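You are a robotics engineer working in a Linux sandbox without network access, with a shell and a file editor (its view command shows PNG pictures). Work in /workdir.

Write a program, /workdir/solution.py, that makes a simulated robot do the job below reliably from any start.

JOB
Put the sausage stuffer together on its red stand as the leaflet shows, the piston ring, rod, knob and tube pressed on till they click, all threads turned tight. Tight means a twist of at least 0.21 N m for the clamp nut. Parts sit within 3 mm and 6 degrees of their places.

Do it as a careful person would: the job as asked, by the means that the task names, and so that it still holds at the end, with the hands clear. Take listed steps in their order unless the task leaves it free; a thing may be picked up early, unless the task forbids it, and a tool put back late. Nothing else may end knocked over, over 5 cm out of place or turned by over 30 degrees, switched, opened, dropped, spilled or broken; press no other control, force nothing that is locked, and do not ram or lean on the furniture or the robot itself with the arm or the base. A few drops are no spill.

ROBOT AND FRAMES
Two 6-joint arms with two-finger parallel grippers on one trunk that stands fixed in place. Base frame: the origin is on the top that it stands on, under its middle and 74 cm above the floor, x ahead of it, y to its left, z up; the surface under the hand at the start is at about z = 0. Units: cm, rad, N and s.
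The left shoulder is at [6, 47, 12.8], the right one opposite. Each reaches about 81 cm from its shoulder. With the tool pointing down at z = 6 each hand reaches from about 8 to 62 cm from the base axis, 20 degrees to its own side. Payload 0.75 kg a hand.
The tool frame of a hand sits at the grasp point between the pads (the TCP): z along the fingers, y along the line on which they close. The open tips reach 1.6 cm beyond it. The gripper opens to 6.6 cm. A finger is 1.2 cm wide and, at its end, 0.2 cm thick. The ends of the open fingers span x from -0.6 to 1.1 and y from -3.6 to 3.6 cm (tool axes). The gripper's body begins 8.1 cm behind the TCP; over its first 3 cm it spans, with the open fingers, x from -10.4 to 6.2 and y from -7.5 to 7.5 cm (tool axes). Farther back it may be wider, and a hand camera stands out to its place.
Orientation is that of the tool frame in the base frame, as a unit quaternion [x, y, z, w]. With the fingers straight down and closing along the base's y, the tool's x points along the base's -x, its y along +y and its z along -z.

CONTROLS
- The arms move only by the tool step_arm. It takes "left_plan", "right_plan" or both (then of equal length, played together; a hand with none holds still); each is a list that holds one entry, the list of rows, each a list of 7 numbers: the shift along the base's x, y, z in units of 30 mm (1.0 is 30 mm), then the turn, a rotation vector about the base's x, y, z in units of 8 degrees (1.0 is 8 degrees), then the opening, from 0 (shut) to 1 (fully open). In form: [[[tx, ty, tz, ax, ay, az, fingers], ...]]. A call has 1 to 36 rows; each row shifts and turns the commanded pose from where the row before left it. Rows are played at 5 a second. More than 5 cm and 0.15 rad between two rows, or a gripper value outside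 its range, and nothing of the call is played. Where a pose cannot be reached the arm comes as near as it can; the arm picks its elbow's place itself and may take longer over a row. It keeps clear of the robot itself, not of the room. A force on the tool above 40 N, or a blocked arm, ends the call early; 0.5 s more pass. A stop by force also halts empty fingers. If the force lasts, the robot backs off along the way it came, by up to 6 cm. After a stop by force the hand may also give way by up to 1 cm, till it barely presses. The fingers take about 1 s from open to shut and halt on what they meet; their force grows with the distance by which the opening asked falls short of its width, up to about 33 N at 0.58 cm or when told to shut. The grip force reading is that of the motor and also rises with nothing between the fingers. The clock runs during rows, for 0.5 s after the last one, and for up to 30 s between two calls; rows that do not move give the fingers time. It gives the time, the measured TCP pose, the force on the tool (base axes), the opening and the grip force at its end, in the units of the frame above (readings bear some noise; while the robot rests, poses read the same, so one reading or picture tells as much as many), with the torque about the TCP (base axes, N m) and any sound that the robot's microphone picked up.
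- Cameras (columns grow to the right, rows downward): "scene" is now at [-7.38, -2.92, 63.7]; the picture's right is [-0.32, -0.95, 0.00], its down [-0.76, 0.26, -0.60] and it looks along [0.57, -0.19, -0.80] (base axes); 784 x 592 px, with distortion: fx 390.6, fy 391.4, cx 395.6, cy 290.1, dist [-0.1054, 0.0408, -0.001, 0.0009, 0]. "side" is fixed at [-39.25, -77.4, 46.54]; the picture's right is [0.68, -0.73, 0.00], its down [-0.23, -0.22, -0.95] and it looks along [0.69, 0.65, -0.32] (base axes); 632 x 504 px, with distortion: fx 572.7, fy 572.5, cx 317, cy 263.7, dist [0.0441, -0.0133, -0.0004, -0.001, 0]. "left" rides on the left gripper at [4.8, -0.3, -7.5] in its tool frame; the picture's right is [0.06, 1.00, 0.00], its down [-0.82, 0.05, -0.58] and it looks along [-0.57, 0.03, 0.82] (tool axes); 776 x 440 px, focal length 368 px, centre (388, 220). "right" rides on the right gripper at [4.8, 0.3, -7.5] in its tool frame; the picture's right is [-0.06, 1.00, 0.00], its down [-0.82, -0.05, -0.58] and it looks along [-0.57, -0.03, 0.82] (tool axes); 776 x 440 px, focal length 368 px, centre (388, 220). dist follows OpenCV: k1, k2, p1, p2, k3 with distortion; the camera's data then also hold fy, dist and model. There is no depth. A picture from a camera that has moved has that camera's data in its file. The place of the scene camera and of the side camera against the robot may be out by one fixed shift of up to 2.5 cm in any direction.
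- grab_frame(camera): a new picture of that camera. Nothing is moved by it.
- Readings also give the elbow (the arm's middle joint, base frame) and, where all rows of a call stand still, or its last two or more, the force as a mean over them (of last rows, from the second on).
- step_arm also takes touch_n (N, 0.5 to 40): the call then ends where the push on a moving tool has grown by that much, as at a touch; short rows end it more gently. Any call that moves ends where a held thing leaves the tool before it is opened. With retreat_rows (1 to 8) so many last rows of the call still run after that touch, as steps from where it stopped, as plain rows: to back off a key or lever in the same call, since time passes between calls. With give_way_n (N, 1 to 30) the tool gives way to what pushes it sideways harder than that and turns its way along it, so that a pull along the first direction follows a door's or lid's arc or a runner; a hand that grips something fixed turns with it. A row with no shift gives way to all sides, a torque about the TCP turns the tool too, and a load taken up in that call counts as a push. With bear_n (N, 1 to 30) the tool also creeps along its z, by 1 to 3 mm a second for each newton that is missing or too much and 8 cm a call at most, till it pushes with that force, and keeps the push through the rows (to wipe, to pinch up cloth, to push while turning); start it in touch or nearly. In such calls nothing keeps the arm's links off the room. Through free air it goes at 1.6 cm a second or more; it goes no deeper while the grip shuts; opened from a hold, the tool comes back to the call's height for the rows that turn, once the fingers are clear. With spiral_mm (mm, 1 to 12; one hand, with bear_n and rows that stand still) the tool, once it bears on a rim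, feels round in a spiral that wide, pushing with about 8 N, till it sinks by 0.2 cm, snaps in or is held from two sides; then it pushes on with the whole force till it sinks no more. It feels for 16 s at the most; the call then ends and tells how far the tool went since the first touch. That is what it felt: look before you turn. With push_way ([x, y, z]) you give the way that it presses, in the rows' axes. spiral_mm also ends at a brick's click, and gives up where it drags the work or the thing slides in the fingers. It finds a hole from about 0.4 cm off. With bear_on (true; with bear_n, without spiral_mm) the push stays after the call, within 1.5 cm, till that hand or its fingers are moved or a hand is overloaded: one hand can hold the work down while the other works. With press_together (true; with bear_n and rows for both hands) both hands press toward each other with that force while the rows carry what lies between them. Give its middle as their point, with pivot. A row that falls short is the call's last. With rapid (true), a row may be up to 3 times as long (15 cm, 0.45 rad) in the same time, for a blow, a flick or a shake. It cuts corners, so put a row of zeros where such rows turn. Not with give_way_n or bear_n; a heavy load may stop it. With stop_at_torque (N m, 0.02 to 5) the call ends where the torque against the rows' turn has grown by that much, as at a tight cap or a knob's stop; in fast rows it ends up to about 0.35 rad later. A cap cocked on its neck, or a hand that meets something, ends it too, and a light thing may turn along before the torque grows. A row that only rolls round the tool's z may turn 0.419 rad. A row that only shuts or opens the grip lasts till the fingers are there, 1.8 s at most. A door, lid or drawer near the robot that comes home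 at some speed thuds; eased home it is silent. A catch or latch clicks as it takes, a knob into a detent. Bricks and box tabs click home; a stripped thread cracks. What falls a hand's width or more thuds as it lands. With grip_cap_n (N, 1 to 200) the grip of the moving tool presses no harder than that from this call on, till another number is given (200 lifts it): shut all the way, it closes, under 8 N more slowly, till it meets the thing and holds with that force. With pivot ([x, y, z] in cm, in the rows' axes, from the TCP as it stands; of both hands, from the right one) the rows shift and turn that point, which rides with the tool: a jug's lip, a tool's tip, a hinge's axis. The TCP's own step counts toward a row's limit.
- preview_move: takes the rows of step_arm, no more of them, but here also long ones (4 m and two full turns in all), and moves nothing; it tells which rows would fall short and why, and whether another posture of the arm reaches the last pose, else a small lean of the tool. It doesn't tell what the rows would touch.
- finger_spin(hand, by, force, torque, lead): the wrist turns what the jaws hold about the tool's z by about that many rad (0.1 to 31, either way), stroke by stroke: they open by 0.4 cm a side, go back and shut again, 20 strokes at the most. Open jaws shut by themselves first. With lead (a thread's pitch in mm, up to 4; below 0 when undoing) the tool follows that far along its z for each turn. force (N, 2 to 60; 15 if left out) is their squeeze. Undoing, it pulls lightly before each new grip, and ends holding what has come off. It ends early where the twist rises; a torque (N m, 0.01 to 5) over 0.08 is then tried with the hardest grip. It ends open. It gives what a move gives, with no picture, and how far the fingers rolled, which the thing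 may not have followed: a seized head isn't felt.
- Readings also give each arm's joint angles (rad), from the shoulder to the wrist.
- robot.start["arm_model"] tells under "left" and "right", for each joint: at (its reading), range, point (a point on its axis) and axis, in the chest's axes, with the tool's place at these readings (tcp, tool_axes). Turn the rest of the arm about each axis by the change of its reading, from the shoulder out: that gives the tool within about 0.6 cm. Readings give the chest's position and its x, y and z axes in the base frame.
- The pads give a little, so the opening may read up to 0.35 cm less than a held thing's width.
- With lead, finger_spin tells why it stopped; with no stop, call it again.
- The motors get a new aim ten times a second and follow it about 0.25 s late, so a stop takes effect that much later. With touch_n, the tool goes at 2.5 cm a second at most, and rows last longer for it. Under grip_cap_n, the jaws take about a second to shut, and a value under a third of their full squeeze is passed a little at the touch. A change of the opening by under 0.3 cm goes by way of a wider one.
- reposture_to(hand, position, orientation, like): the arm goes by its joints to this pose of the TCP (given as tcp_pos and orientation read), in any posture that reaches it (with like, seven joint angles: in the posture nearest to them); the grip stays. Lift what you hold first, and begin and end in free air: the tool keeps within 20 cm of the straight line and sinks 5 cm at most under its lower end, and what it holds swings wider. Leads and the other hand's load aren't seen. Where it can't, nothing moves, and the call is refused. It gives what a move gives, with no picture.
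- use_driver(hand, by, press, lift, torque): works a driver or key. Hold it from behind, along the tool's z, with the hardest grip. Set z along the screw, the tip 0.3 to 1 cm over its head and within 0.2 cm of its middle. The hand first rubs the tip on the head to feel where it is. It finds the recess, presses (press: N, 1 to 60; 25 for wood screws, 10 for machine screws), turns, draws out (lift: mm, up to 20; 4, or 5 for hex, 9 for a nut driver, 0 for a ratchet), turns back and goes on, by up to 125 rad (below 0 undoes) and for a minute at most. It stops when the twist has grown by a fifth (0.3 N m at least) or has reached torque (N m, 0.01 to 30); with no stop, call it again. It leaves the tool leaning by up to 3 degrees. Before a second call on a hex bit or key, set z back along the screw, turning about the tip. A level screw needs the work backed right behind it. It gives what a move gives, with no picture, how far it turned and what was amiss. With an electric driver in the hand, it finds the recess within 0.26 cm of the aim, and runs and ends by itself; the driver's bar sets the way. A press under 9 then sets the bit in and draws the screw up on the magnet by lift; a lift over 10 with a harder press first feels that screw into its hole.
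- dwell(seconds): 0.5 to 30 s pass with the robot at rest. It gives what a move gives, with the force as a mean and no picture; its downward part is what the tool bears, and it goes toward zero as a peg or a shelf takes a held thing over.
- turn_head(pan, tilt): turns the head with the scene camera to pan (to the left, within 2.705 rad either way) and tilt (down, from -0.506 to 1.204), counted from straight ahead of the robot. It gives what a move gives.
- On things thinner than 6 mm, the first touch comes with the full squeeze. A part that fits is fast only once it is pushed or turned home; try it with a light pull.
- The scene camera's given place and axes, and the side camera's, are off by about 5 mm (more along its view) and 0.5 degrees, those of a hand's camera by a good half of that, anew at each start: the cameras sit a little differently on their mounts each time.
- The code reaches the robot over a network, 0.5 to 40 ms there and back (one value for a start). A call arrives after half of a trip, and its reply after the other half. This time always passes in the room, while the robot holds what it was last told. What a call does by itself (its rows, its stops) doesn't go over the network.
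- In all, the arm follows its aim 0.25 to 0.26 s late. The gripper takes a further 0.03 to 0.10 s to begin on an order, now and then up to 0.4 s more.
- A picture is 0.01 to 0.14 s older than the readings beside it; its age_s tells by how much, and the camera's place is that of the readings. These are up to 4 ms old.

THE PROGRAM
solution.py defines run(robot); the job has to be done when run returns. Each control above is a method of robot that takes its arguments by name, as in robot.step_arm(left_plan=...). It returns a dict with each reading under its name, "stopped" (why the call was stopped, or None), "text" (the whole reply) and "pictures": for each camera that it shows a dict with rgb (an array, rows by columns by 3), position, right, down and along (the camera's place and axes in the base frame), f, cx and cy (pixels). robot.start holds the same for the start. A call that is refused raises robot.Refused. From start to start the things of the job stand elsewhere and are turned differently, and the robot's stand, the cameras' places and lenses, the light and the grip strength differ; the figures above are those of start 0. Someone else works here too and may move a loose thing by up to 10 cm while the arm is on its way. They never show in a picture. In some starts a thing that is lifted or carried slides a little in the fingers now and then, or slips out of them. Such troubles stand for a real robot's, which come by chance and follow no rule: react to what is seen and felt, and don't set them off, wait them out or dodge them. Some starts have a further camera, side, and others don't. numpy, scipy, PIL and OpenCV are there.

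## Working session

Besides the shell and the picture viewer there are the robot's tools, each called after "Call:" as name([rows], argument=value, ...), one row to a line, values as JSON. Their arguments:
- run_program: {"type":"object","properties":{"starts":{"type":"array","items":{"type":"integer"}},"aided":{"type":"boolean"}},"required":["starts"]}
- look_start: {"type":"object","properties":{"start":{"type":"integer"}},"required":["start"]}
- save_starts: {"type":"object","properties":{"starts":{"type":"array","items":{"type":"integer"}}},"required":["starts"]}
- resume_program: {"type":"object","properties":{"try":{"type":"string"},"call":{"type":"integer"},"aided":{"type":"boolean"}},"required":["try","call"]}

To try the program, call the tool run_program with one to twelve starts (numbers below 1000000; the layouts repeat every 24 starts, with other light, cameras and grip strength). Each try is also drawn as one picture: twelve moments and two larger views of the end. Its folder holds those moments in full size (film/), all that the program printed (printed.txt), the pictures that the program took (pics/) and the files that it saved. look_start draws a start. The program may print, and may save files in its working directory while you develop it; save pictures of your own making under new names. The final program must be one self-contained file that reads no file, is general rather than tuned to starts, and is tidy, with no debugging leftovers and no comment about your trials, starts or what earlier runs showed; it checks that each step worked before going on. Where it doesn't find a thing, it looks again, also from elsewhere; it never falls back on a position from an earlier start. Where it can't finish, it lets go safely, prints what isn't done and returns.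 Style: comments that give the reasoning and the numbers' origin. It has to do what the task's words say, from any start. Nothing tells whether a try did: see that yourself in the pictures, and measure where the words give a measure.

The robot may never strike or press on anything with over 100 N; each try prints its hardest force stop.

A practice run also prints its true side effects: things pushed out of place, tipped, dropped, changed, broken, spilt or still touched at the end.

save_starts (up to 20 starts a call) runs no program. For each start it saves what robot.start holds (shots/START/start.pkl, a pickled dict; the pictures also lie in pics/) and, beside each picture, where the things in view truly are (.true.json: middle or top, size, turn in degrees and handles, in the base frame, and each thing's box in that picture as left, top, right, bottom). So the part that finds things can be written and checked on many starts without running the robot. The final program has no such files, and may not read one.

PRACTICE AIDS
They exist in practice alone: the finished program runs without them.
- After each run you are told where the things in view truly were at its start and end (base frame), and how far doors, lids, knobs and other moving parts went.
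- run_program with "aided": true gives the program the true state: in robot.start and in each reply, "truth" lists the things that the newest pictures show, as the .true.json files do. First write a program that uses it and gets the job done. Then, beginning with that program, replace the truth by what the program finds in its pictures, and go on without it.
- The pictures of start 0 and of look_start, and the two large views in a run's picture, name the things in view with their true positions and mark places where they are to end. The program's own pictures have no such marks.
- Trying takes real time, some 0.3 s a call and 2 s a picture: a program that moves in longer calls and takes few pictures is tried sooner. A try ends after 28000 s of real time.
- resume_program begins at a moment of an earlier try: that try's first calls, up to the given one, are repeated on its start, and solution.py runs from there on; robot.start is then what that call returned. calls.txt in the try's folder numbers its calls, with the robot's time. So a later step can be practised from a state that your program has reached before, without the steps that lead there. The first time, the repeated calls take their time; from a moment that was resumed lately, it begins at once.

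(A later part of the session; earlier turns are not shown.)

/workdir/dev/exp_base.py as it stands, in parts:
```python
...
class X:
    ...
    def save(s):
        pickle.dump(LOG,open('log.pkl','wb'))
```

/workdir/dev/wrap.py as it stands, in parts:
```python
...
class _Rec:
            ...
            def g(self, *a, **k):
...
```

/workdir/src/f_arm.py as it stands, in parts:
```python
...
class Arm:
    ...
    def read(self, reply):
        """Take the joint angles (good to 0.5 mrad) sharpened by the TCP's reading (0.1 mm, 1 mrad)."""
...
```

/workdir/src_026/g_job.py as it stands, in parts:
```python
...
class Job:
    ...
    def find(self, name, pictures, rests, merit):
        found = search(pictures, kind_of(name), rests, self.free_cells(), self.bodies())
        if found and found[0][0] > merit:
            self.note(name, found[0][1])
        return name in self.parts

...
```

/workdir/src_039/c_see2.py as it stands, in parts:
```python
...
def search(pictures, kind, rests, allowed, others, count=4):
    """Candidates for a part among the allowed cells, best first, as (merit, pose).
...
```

```bash
cd /workdir; sed -n '/= step 2/,$p' runs/047_start248/trace.txt | head -24 | sed 's/  */ /g' | cut -c1-230; echo ======; sed -n '/= step 4/,/= step 6/p' runs/047_start237/trace.txt | grep -v "fit \(loose\|sight\|check\)\|settled\|search" | sed 's/  */ /g' | cut -c1-125 | grep "heard\|^mount\|^> \(pick\|press\|lay\)\|fit firm\|SLID"; grep -h "pop" runs/047_*/trace.txt | wc -l
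```

```text
= step 2 ('survey',) done at call 29 cpu16
> pick ['seal', 2.5] cpu16
 #30 t58.4 step r14 p[23.71, -39.21, 6.26] F[-0.3, 2.0, 6.3] Mz-0.06 q6 -0.038 w6.6 g0.1 
 fit confirm seal share 0.87 moved mm[-0.35 0.52 -0.07] deg[ 0.1 -0.74 -0.01] at[ -7.44 -23.84 1.68] axis[-0.76 -0.09]
 #32 t59.6 step r2 p[23.9, -39.38, 4.36] F[-0.4, 1.3, 6.6] Mz-0.06 q6 -0.038 w6.6 g0.0 
 settled [ 0.61 -0.85 -0.01]
 #33 t60.5 step r2 p[23.82, -39.43, 3.49] F[0.8, -0.2, 6.7] Mz-0.04 q6 -0.037 w6.6 g0.1 
 #34 t62.0 step r2 p[23.87, -39.48, 3.46] F[-1.1, 0.4, 0.5] Mz-0.04 q6 -0.04 w5.75 g22.8 
 #35 t63.1 step r3 p[23.87, -39.56, 6.0] F[1.4, 2.0, -8.8] Mz0.03 q6 -0.044 w5.75 g23.2 
> bring [4.5] cpu17
 fit firm seal share 0.66 moved mm[-0.31 0.03 -0.21] deg[-0.15 -0.13 -0.03] at[ -7.38 -24.06 4.22] axis[-0.66 0.19]
 fit loose seal share 0.68 moved mm[-0.31 0.03 -0.21] deg[-0.15 -0.14 -0.06] at[ -7.38 -24.06 4.22] axis[-0.66 0.19]
 fit loose seal share 0.68 moved mm[-0.28 0.05 -0.25] deg[-0.02 -0.37 -0.2 ] at[ -7.38 -24.06 4.21] axis[-0.89 0.05]
 #37 t68.2 step r25 p[24.08, -39.62, 16.68] F[-0.8, 0.9, 5.6] Mz-0.04 q6 -0.051 w0.48 g0.1 heard: thud | stopped in row 9 (right hand): the held thing left the tool; the commanded pose is now the measured one
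mount seal: there is nothing between the fingers
> hunt ['seal'] cpu20
 #38 t71.0 step r6 p[16.72, -41.99, 19.52] F[7.7, 2.4, 5.7] Mz0.05 q6 0.117 w6.6 g0.0 
 #40 t74.5 step r13 p[23.75, -47.65, 19.82] F[-7.6, 1.2, -4.9] Mz0.0 q6 -1.576 w6.6 g0.0 
 #42 t79.9 step r22 p[19.07, -33.63, 20.01] F[-3.1, -4.4, -2.5] Mz0.02 q6 1.684 w6.6 g0.2 
 search seal in 3: 0.61[ 22.7 -39.9 1.7]z1.0 0.18[ 23.2 -39.6 0. ]z1.0
> pick ['seal', 2.5] cpu21
 #44 t84.5 step r15 p[23.29, -40.17, 6.47] F[-0.8, 1.4, 5.4] Mz-0.06 q6 -0.075 w6.6 g0.1 
 fit confirm seal share 0.85 moved mm[-0.42 0.1 -0.3 ] deg[ 0.22 -0.69 0.02] at[ -7.75 -24.36 1.7 ] axis[-0.75 -0.23]
 #46 t85.6 step r2 p[23.44, -39.81, 4.22] F[0.5, -0.5, 6.2] Mz-0.05 q6 -0.047 w6.6 g0.0 
======
> pick ['ring', 2.5] cpu24
 fit firm ring share 0.47 moved mm[ 0.77 1.33 -3.18] deg[ 0.09 -0.14 -0.07] at[ 0.12 -23.05 3.87] axis[-0.41 0.26]
 SLID ring mm[-1.5 0.45 -3.47] deg[ 0. -0.08 0.13]
 fit firm ring share 0.74 moved mm[ 0. 0.01 -0.04] deg[ 0.09 -0.04 0. ] at[ 0.15 -0.09 9.93] axis[-0.18 0.05]
 #116 t183.8 step r3 p[31.09, -14.83, 7.51] F[0.1, 1.6, 9.6] Mz-0.01 q6 -0.066 w5.05 g32.3 heard: snap
> press [] cpu28
 #117 t184.7 step r2 p[31.08, -14.83, 7.55] F[-2.0, -1.7, -1.9] Mz-0.02 q6 -0.066 w5.05 g32.4 heard: pop
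mount ring: the ring doesn't click
 fit firm ring share 0.71 moved mm[-0. 0. -0.09] deg[-0.08 0.02 -0.01] at[ 0.24 -0.12 8.59] axis[0.12 0.33]
 fit firm ring share 0.67 moved mm[-0. -0.01 -0.12] deg[-0.21 0.13 -0.02] at[ 0.14 0.03 10.21] axis[0.43 0.32]
> press [] cpu30
 #127 t197.8 step r2 p[31.07, -14.83, 7.42] F[0.1, 0.5, 15.6] Mz-0.09 q6 -0.068 w5.05 g32.5 heard: snap
 #128 t198.7 step r2 p[31.07, -14.83, 7.46] F[-0.3, 0.7, 0.0] Mz-0.04 q6 -0.066 w5.05 g32.6 heard: pop
mount ring: the ring doesn't click
> lay_down [] cpu30
 fit firm ring share 0.72 moved mm[-0.02 0.01 -0.1 ] deg[ 0.11 0.32 -0.04] at[-6.01 13.14 4.25] axis[ 0.38 -0.06]
> pick ['ring', 2.5] cpu33
 fit firm ring share 0.75 moved mm[-0.3 0.46 -0.31] deg[ 0.04 0.05 -0.15] at[-6.16 13.51 2.49] axis[-0.19 -0.29]
 fit firm ring share 0.74 moved mm[-0.3 0.4 -0.51] deg[-0.01 0.03 -0.12] at[0.06 0.04 9.99] axis[0.2 0.44]
 #159 t250.0 step r4 p[31.1, -14.72, 7.87] F[1.1, 1.2, 12.7] Mz-0.03 q6 -0.056 w4.99 g31.3 heard: snap
> press [] cpu36
> pick ['rod', 5] cpu37
 fit firm rod share 0.67 moved mm[-1.35 0.11 1.13] deg[ 0.33 -0.15 -0.01] at[ 7.56 -23.17 5.78] axis[-0.68 -0.43]
 SLID rod mm[ 0.45 -0.22 30.71] deg[0.3 0.01 0.09]
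 fit firm rod share 0.73 moved mm[-0.15 -0.02 0.36] deg[ 0.09 -0.05 -0.02] at[ 0.21 -0.04 12.36] axis[-0.16 0.12]
> press [] cpu40
mount rod: the rod doesn't click
 fit firm rod share 0.71 moved mm[-0.46 -0.14 0.4 ] deg[ 0.03 0.07 -0.03] at[ 0.14 -0.06 9.23] axis[0.17 0.21]
 SLID rod mm[-2.37 1.26 31. ] deg[-0.64 -1.57 0.04]
 fit firm rod share 0.69 moved mm[-0.64 -0.53 0.18] deg[-0.18 0.26 0.02] at[ 0.22 -0.1 12.58] axis[0.14 0.11]
 SLID rod mm[-0.53 -0.41 -6.83] deg[ 0.27 -0.54 0.24]
> press [] cpu41
mount rod: the rod doesn't click
> lay_down [] cpu41
 fit firm rod share 0.63 moved mm[-0.29 0.49 1.15] deg[0.57 0.38 0.01] at[-8.28 9.52 4.03] axis[ 0.52 -0.67]
> pick ['rod', 5] cpu43
 fit firm rod share 0.86 moved mm[ 0.76 -0.77 0.13] deg[-0.12 -0.66 -0.07] at[-8.36 9.55 4.83] axis[-0.54 0.47]
 fit firm rod share 0.87 moved mm[-0.34 -1.27 0.15] deg[-0.59 -0.31 -0.13] at[ 0.01 0.05 12.23] axis[ 0.09 -0.11]
 #238 t356.6 step r2 p[31.15, -14.74, 17.2] F[-0.3, 0.9, 7.1] Mz-0.07 q6 -0.012 w1.05 g32.9 heard: snap
> press [] cpu45
2
```

View /workdir/runs/047_start248/film.png

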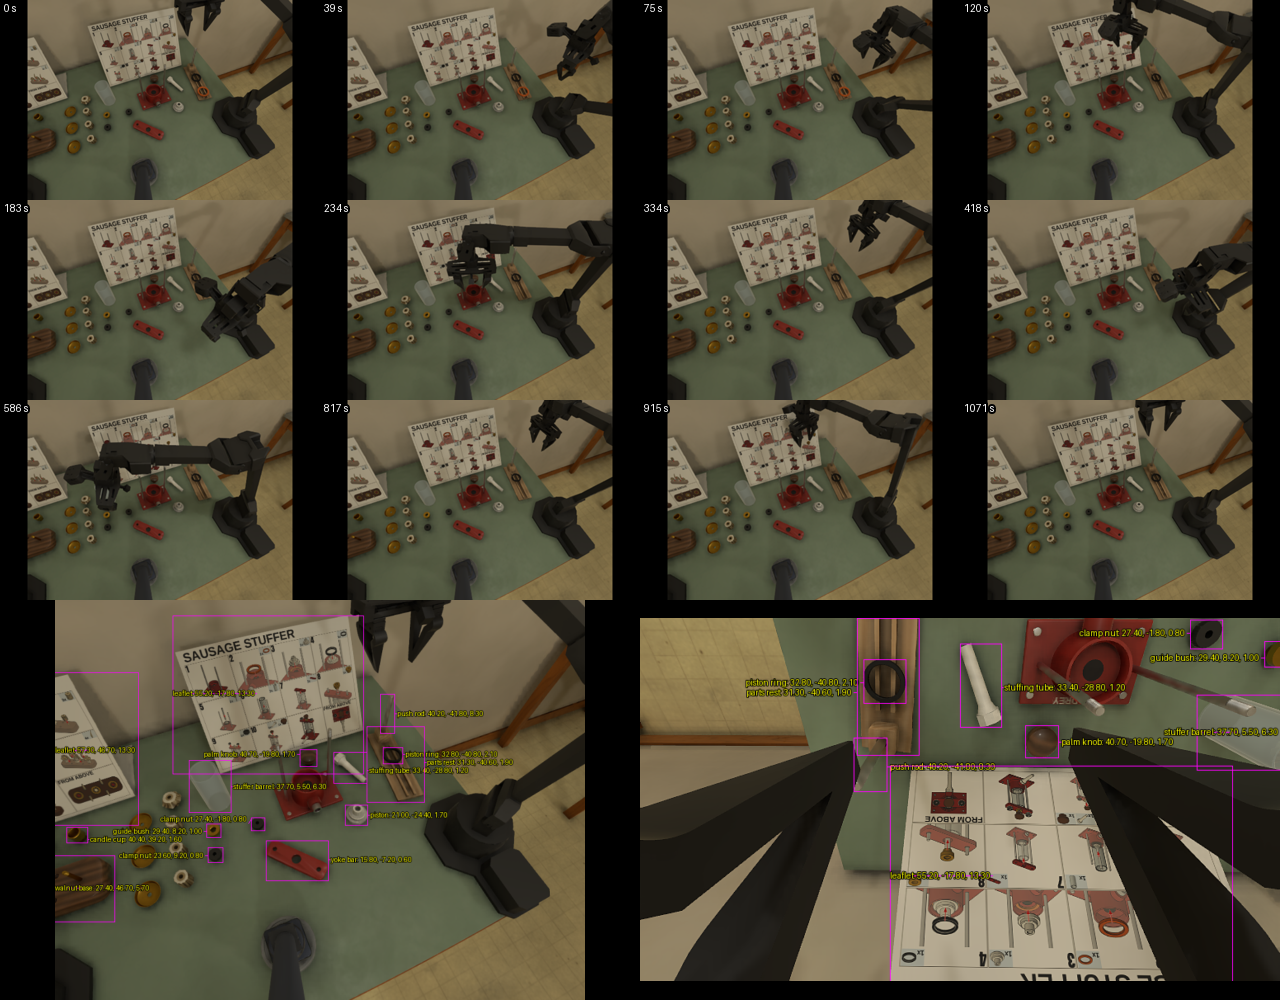

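```bash
cd /workdir; sed -n '/= step 2/,$p' runs/047_start248/trace.txt | sed -n 25,62p | grep -v "fit loose" | sed 's/  */ /g' | cut -c1-210; echo; echo "seal grips (width, force) and drops:"; python3 - <<'E'
import glob,re
rows=[]
for f in sorted(glob.glob('/workdir/runs/0[2-4]*_start*/trace.txt')):
    T=open(f).read()
    if "> pick ['seal'" not in T: continue
    seg=T[T.index("> pick ['seal'"):]; seg=seg[:seg.find('= step 3 ')]
    m=re.search(r'w(5\.\d+) g(\d\d\.\d)',seg)
    if m: rows.append((float(m.group(2)),float(m.group(1)),seg.count('mount seal: there is nothing'),f.split('/')[-2]))
rows.sort(); print(len(rows)); print(rows[:8]); print([r for r in rows if r[2]])
E
```

```text
 settled [-0.92 0.05 -1.63]
 #47 t86.6 step r2 p[23.56, -39.76, 3.44] F[0.2, -0.7, 7.3] Mz-0.06 q6 -0.056 w6.6 g0.1 
 #48 t88.0 step r2 p[23.52, -39.74, 3.36] F[-1.1, -1.9, -0.4] Mz0.02 q6 -0.056 w5.75 g22.8 
 #49 t89.2 step r3 p[23.55, -39.76, 5.63] F[0.9, 1.5, -9.1] Mz0.06 q6 -0.068 w5.75 g22.8 
> bring [4.5] cpu22
 fit firm seal share 0.69 moved mm[ 0.2 0.28 -0.24] deg[ 0.18 -0.23 -0.02] at[ -7.74 -24.24 3.95] axis[-0.98 -0.72]
 #51 t97.4 step r26 p[31.02, -15.04, 20.0] F[0.4, 1.1, 5.1] Mz-0.01 q6 0.026 w5.75 g22.9 
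 #52 t98.1 step r1 p[31.03, -15.01, 19.81] F[-0.1, 0.2, 3.9] Mz-0.01 q6 0.019 w5.75 g23.2 
 settled [ 0.22 1.02 -0.05]
 #53 t100.3 step r9 p[30.85, -15.24, 12.78] F[-3.7, -3.7, -4.6] Mz0.02 q6 0.017 w0.54 g0.1 stopped in row 9 (right hand): the held thing left the tool; the commanded pose is now the measured one
mount seal: there is nothing between the fingers
> hunt ['seal'] cpu25
 #54 t103.6 step r12 p[24.05, -22.95, 26.52] F[7.1, 8.3, 5.9] Mz0.01 q6 0.093 w6.6 g0.1 heard: thud, thud, thud
 #56 t107.1 step r13 p[35.75, -24.52, 26.18] F[-9.7, -7.2, -8.3] Mz0.01 q6 -1.426 w6.6 g0.0 
 #58 t112.6 step r23 p[23.81, -12.92, 20.33] F[1.0, 0.9, 5.1] Mz-0.03 q6 1.466 w6.6 g0.2 
 search seal in 3: 
 askew seal in 3: 
 #60 t116.5 step r13 p[25.26, -21.43, 25.95] F[7.0, 10.3, 5.1] Mz0.01 q6 0.072 w6.6 g0.2 
 #62 t120.0 step r13 p[34.66, -22.51, 25.98] F[-9.6, -8.0, -7.9] Mz-0.03 q6 -1.36 w6.6 g0.1 
 #64 t125.3 step r22 p[23.07, -12.4, 26.14] F[-3.6, -10.4, -6.2] Mz0.02 q6 1.494 w6.6 g0.0 
 search seal in 6: 
 askew seal in 3: 
 #66 t129.4 step r13 p[15.51, -42.64, 20.05] F[5.2, 4.3, 5.2] Mz-0.03 q6 0.112 w6.6 g0.0 
 #68 t132.9 step r13 p[22.54, -47.19, 19.94] F[-7.4, 0.3, -6.0] Mz-0.01 q6 -1.604 w6.6 g0.1 
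 #70 t138.3 step r22 p[17.79, -34.28, 20.03] F[-3.5, -5.8, -6.1] Mz0.01 q6 1.719 w6.6 g0.1 
 search seal in 9: 0.04[ 30.7 -54. 1.7]z1.0 0.03[ 26. -53.9 1.8]z1.0
 askew seal in 3: 
 #72 t142.2 step r11 p[35.01, -42.29, 19.83] F[-9.0, -1.0, -4.0] Mz0.01 q6 0.077 w6.6 g0.0 
 #74 t145.7 step r13 p[40.51, -49.58, 20.21] F[-11.9, 1.4, -6.0] Mz-0.01 q6 -1.37 w6.6 g0.0 
 #76 t151.0 step r22 p[39.43, -35.5, 20.19] F[-5.9, -3.5, -3.3] Mz0.02 q6 1.48 w6.6 g0.1 
 search seal in 12: 0.04[ 30.7 -54. 1.7]z1.0 0.03[ 26. -53.9 1.8]z1.0
 askew seal in 3: 
 #78 t156.2 step r18 p[39.13, -8.97, 20.16] F[-14.0, -16.1, -8.6] Mz0.0 q6 0.077 w6.6 g0.0 
 search seal in 13: 0.04[ 30.7 -54. 1.7]z1.0 0.03[ 26. -53.9 1.8]z1.0
 askew seal in 1: 
 #80 t160.4 step r13 p[17.59, -10.87, 19.66] F[1.1, 4.8, 4.0] Mz0.01 q6 0.073 w6.6 g0.1 

seal grips (width, force) and drops:
130
[(20.1, 5.73, 0, '029_start145'), (20.2, 5.73, 0, '042_start224'), (20.5, 5.85, 0, '029_start151'), (20.7, 5.86, 0, '026_start120'), (20.8, 5.83, 0, '025_start117'), (20.9, 5.73, 0, '027_start138'), (21.3, 5.74, 0, '036_start130'), (21.4, 5.74, 0, '026_start130')]
[(22.8, 5.75, 2, '047_start248'), (32.0, 5.74, 1, '027_start132'), (32.9, 5.7, 1, '032_start178'), (33.1, 5.7, 1, '029_start154')]
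```

```bash
cd /workdir; sed -n '/= step 5/,/> lay_down/p' runs/047_start237/trace.txt | grep -v "fit \(sight\|check\)\|settled\|search" | sed 's/  */ /g; s/moved //; s/step //' | cut -c1-118 | grep -v "r4 .*F\[[-0-9., ]*, [345]\.[0-9]\]" | head -62; python3 -c "
from PIL import Image
im=Image.open('runs/047_start246/film.png'); print(im.size); im.crop((0,600,1280,1000)).save('/tmp/m.png')"
```

```text
= 5 ('mount', 'ring') done at call 163 cpu37
> pick ['rod', 5] cpu37
 #164 t257.8 r14 p[38.57, -38.97, 19.69] F[10.6, 5.0, 2.9] Mz-0.01 q6 0.021 w3.6 g0.0 
 fit confirm rod share 0.87 mm[3.26 2.15 1.03] deg[ 0.28 -0.6 0.17] at[ 7.74 -23.12 0.9 ] axis[-0.63 -0.16]
 #166 t258.9 r2 p[38.82, -38.91, 17.65] F[0.6, 0.2, 5.7] Mz-0.01 q6 0.016 w3.6 g0.1 
 #167 t261.6 r11 p[38.66, -38.83, 11.24] F[1.4, 0.5, 4.9] Mz0.01 q6 0.014 w3.6 g0.0 
 #168 t262.5 r2 p[38.65, -38.82, 11.24] F[-3.3, 0.5, 0.4] Mz0.0 q6 0.01 w1.05 g33.2 
 #169 t264.2 r6 p[38.71, -38.88, 16.06] F[1.6, 1.2, -8.0] Mz0.0 q6 0.012 w1.05 g33.4 
> bring [5.5, 3] cpu38
 fit firm rod share 0.67 mm[-1.35 0.11 1.13] deg[ 0.33 -0.15 -0.01] at[ 7.56 -23.17 5.78] axis[-0.68 -0.43]
 fit loose rod share 0.72 mm[-0.36 0.09 -3.93] deg[-0.05 -0.41 -0.14] at[ 7.66 -23.17 5.28] axis[-0.95 -0.06]
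 fit loose rod share 0.74 mm[-0.2 -0.18 -6.71] deg[-0.29 -0.06 -0.1 ] at[ 7.68 -23.2 2.6 ] axis[-0.61 0.18]
 fit loose rod share 0.71 mm[ 0.04 0.15 -6.03] deg[-0.04 -0.63 -0.18] at[ 7.7 -23.17 5.07] axis[-1.17 -0.07]
 SLID rod mm[ 0.45 -0.22 30.71] deg[0.3 0.01 0.09]
 #171 t269.2 r17 p[31.29, -14.63, 28.95] F[-7.9, -12.0, -10.0] Mz0.01 q6 -0.003 w1.05 g32.9 
 #172 t269.9 r1 p[31.24, -14.71, 28.86] F[10.6, 13.6, 7.8] Mz0.04 q6 -0.005 w1.05 g33.5 
 #173 t271.0 r3 p[31.33, -14.72, 25.83] F[9.8, 12.9, 6.3] Mz-0.02 q6 -0.005 w1.05 g33.0 
> enter [1.55, 'piston'] cpu39
 fit firm rod share 0.73 mm[-0.15 -0.02 0.36] deg[ 0.09 -0.05 -0.02] at[ 0.21 -0.04 12.36] axis[-0.16 0.12]
 fit loose rod share 0.72 mm[1.18 1.94 1.57] deg[ 1.62 -1.12 -0.03] at[ 0.35 0.16 12.48] axis[-1.22 -1.41]
 fit loose rod share 0.58 mm[-1.88 -1.63 -1.64] deg[-0.71 0.88 -0.01] at[ 0.04 -0.2 9.76] axis[0.77 0.93]
 fit loose rod share 0.70 mm[1.39 2.38 2.45] deg[ 2.29 -1.48 0.05] at[ 0.37 0.2 12.57] axis[-1.57 -2.09]
 #175 t272.8 r3 p[31.17, -14.7, 22.16] F[9.2, 11.9, 4.4] Mz-0.02 q6 -0.005 w1.05 g32.8 
 #177 t275.5 r4 p[31.25, -14.67, 22.12] F[8.1, 12.0, 2.2] Mz0.03 q6 -0.005 w1.05 g33.4 
 #178 t276.6 r3 p[31.39, -14.68, 21.17] F[8.4, 11.7, 4.8] Mz0.01 q6 -0.003 w1.05 g32.8 
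 lower to 0.70: 0.93 aside(base) [ 1.54 -0.06 -0. ]
 #179 t277.7 r3 p[31.27, -14.79, 20.27] F[9.3, 12.5, 2.9] Mz-0.02 q6 -0.007 w1.05 g33.0 
 lower to 0.00: 0.03 aside(base) [ 0.52 -0.95 0. ]
> press [] cpu40
 #180 t278.4 r1 p[31.34, -14.76, 19.99] F[-1.6, -4.6, -1.3] Mz0.08 q6 -0.007 w1.05 g33.2 
 lower to -0.20: -0.24 aside(base) [ 0.91 -1.08 0. ]
 #181 t279.1 r1 p[31.31, -14.75, 19.73] F[0.6, 1.3, 4.9] Mz-0.04 q6 -0.007 w1.05 g32.9 
 lower to -0.50: -0.51 aside(base) [ 0.51 -1.16 0. ]
 #182 t279.9 r1 p[31.32, -14.73, 19.44] F[0.1, 0.8, 4.5] Mz0.0 q6 -0.007 w1.05 g32.4 
 lower to -0.80: -0.80 aside(base) [ 0.74 -0.88 0. ]
 #183 t280.6 r1 p[31.38, -14.68, 19.13] F[1.7, 0.6, 5.1] Mz0.02 q6 -0.007 w1.05 g33.3 
 lower to -1.10: -1.11 aside(base) [ 1.35 -0.36 -0. ]
 #184 t281.3 r1 p[31.32, -14.74, 18.76] F[9.9, 11.7, 3.2] Mz-0.01 q6 -0.003 w1.05 g32.5 
 lower to -1.40: -1.49 aside(base) [ 1.34 -1.39 0. ]
 #185 t282.0 r1 p[31.29, -14.73, 18.63] F[9.8, 11.9, 2.9] Mz-0.06 q6 -0.005 w1.05 g32.6 
 lower to -1.70: -1.62 aside(base) [ 1.02 -0.92 0. ]
 #186 t282.7 r1 p[31.2, -14.7, 18.15] F[0.6, 0.9, 3.5] Mz0.01 q6 -0.012 w1.05 g33.6 
 lower to -2.00: -2.09 aside(base) [-0.35 0.27 -0. ]
 #187 t283.6 r2 p[31.27, -14.75, 18.07] F[-0.4, 0.8, -1.9] Mz-0.01 q6 -0.014 w1.05 g32.9 
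 #188 t286.6 r12 p[31.34, -14.72, 22.68] F[-7.9, -10.7, -7.1] Mz0.02 q6 -0.002 w1.05 g32.9 
 lower to 2.50: 2.44 aside(base) [ 0.97 -0.92 0. ]
mount rod: the rod doesn't click
> bring [5.5, 3] cpu40
 fit firm rod share 0.71 mm[-0.46 -0.14 0.4 ] deg[ 0.03 0.07 -0.03] at[ 0.14 -0.06 9.23] axis[0.17 0.21]
 fit loose rod share 0.71 mm[-2.72 -0.91 -4.57] deg[-0.43 1.48 0.02] at[-0.1 -0.14 8.77] axis[1.51 0.59]
 fit loose rod share 0.74 mm[ 0.23 2.65 -7.36] deg[ 1.55 -0.38 -0.04] at[0.2 0.22 6.09] axis[-0.32 -1.4 ]
 fit loose rod share 0.70 mm[-2.56 -0.51 -7.63] deg[-0.11 1.3 0.04] at[-0.08 -0.09 8.46] axis[1.34 0.27]
 SLID rod mm[-2.37 1.26 31. ] deg[-0.64 -1.57 0.04]
 #190 t289.9 r9 p[31.45, -14.54, 31.86] F[-9.2, -13.6, -12.4] Mz0.02 q6 -0.002 w1.05 g32.9 
 #191 t290.7 r1 p[31.42, -14.56, 32.04] F[-9.8, -13.6, -12.5] Mz-0.01 q6 -0.002 w1.05 g33.8 
 #192 t292.0 r4 p[31.47, -14.57, 29.13] F[10.7, 15.0, 9.0] Mz-0.06 q6 -0.003 w1.05 g33.1 
> enter [1.55, 'piston'] cpu41
 fit firm rod share 0.69 mm[-0.64 -0.53 0.18] deg[-0.18 0.26 0.02] at[ 0.22 -0.1 12.58] axis[0.14 0.11]
 fit loose rod share 0.66 mm[0.74 0.35 6.82] deg[ 0.27 -0.54 -0.23] at[ 0.36 -0.02 13.24] axis[-0.67 -0.34]
 fit loose rod share 0.61 mm[ -3. -4.63 -12.74] deg[-1.95 1.24 0.02] at[-0.01 -0.52 8.89] axis[1.1 1.88]
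 fit loose rod share 0.61 mm[0.82 0.38 6.93] deg[ 0.32 -0.64 -0.3 ] at[ 0.37 -0.01 13.25] axis[-0.76 -0.39]
 SLID rod mm[-0.53 -0.41 -6.83] deg[ 0.27 -0.54 0.24]
(1280, 1000)
```

View /tmp/m.png

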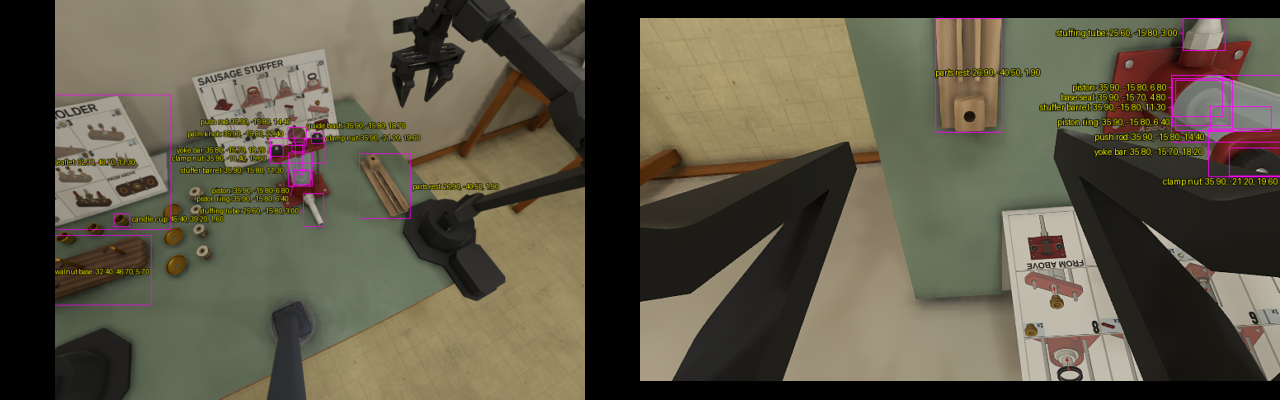

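```bash
cd /workdir && wc -l src/*.py && cat build.sh && grep -n "def measure_held" -A90 src/g_job.py | head -160
```

```text
  196 src/a_geo.py
   53 src/b_parts.py
  152 src/c_see.py
  232 src/c_see2.py
   71 src/d_kin.py
   86 src/d_kin2.py
   94 src/e_room.py
  265 src/f_arm.py
  764 src/g_job.py
   14 src/h_run.py
 1927 total
#!/bin/bash
# ./build.sh [final | runs/NNN_startS/stateK.pkl]
cd /workdir
if [ "$1" = final ]; then cat src/*.py > solution.py; else cat src/*.py dev/wrap.py > solution.py; fi
if [ -f "$1" ]; then echo "_RESUME = '$(base64 -w0 $1)'" >> solution.py; fi
python -c "import runpy;runpy.run_path('solution.py')" && echo built
368:    def measure_held(self, picture):
369-        """Measure how the part lies in the fingers. It stays put in the pictures while what is
370-        behind it changes, so all of them are fitted together. Only if that clearly fails is it
371-        taken to have slid or slipped, or else to have tipped about the line between the pads."""
372-        (name, held), tool = self.held, self.arm.pose
373-        solids, others = SOLIDS[kind_of(name)], self.bodies([name])
374-        # A short part's tilt hardly shows; it is known better from how it stood on the table.
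375-        tilt = 1 if name in ("rod", "barrel", "yoke", "tube") else 0.15
376-
377-        def doubt(shift, turn):
378-            A = carry(put(tool, TIP * UP), (tool @ held)[:3, 3])
379-            return A @ spread(shift, turn, tool) @ A.T
380-
381-        def sought(tip, down):
382-            wide = doubt([0.35, 0.06, 0.45], [tilt, tip, 1.5]) + spread([0, 0, 0.3 * down], 0)
383-            return seek(picture, solids, shifted(z=-0.8 * down) @ tool @ held, wide, others)
384-
385-        for view in self.views:
386-            view.camera = picture.camera
387-        self.views.append(picture)
388-        T = fit(self.views, solids, tool @ self.gripped, doubt([0.12, 0.05, 0.15], [tilt, tilt, 1]),
389-                others, (10, 6, 4, 3, 2, 2), tool @ held)[0]
390-        share = picture.evidence(solids, T, others, 2)[2]
391-        slid = max((sought(tilt, down) for down in {0, SLIP.get(name, 0)}), key=lambda found: found[1])
392-        for loose, better in slid, sought(8, 0):
393-            # A long part's sides match wherever it is along them, so its slip shows less.
394-            if better > share + (0.06 if name in SLIP else 0.14):
395-                T, share, self.gripped, self.views = loose, better, inv(tool) @ loose, [picture]
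396-        self.held = name, inv(tool) @ T
397-
398-    def sight_stand(self, picture):
399-        """The shift from where the model has the stand to where this picture shows it."""
400-        doubt = self.arm.calibration.play(self.arm.q, self.stand[:3, 3], 0.001)
401-        T = fit([picture], SOLIDS["stand"], self.stand, doubt, self.bodies(["stand"]), (6, 4, 3, 2, 2))[0]
402-        return T @ inv(self.stand)
403-
404-    def room_at(self, goal, hover):
405-        """The hand's gap when the part is at its goal, and the joints there. There is none if the
406-        part leans too far in the fingers, or the arm doesn't reach from `hover` cm before the goal.
407-        The fingertips are meant to be close."""
408-        arm, points, (name, held) = self.arm, hand_points(self.opening), self.held
409-        _, least, most = LEANS[kind_of(name)]
410-        q = arm.model.solve(goal @ inv(self.steered)) if least - 10 < lean_of(held) < most + 10 else None
411-        if q is None or arm.model.solve(goal @ shifted(z=hover) @ inv(self.steered), q) is None:
412-            return -np.inf, None
413-        between_fingers = [] if name == "tube" else ["rod", "barrel"]
414-        return self.room.arm_gap(arm.model, q, points[points[:, 2] < -2], ["clutter", *between_fingers]), q
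415-
416-    def carry_to(self, T):
417-        """Carry the held part to T, with room below for it to slip wherever the reach allows."""
418-        name, held = self.held
419-        body, slip = part_points(kind_of(name)), SLIP.get(name, 0)
420-        loads = [put(held, np.vstack([body, body - down * UP])) for down in (slip, slip / 2)] if slip else []
421-        self.arm.travel(self.arm.model.solve(T @ inv(self.steered)), [*loads, put(held, body)])
422-
423-    def bring(self, target, hover, release=None):
424-        """Carry the held part to `hover` cm before its target, turned about its axis so that the
425-        hand has most room there. Returns the target so turned."""
426-        name, best = self.held[0], (np.inf, None)
427-        self.measure_held(self.arm.look())
428-        if release and release < self.arm.width:
429-            raise BadGrip(f"the {name} is held by its wide end")
430-        self.opening = release or self.opening
431-        for turn in (0, 180) if name == "yoke" else range(0, 360, 3):
432-            place = target @ turned(z=turn)
433-            gap, q = self.room_at(place, hover + 1)
434-            if gap > 0.3:
435-                cost = max(0, 1.5 - gap) ** 2 + 0.1 * abs(q[5]) + 2 * (place @ inv(self.steered))[2, 2]
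436-                best = min(best, (cost, place), key=lambda option: option[0])
437-        if best[1] is None:
438-            raise BadGrip(f"the {name} needs another grip")
439-        self.carry_to(best[1] @ shifted(z=hover))
440-        self.arm.heard = ""
441-        return best[1]
442-
443-    def observe(self, place, onto=None):
444-        """Measure the held part, the stand, and the loose part that it goes `onto`, from here.
445-        Returns the goal to steer the part to."""
446-        picture = self.arm.look()
447-        self.measure_held(picture)
448-        if onto and self.check(onto, picture):
449-            place[:2, 3] = self.parts[onto][:2, 3]
450-        if self.room_at(place, 0)[0] < 0.05:
451-            raise Stuck(f"the {self.held[0]} has shifted in the fingers")
452-        return self.sight_stand(picture) @ place
453-
454-    def height(self, goal):
455-        return (inv(goal) @ self.arm.pose @ self.steered)[2, 3]
456-
457-    def lower(self, goal, height, pace=0.4):
458-        """Aim the part at this height before its goal. Returns the height that it comes to."""
```

```bash
cd /workdir && ./build.sh final && cp solution.py final_048.py && wc -l solution.py && grep -n -i -E "open\(|pickle|trial|start[0-9]|truth|debug" solution.py | head
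```

```text
built
1927 solution.py
```

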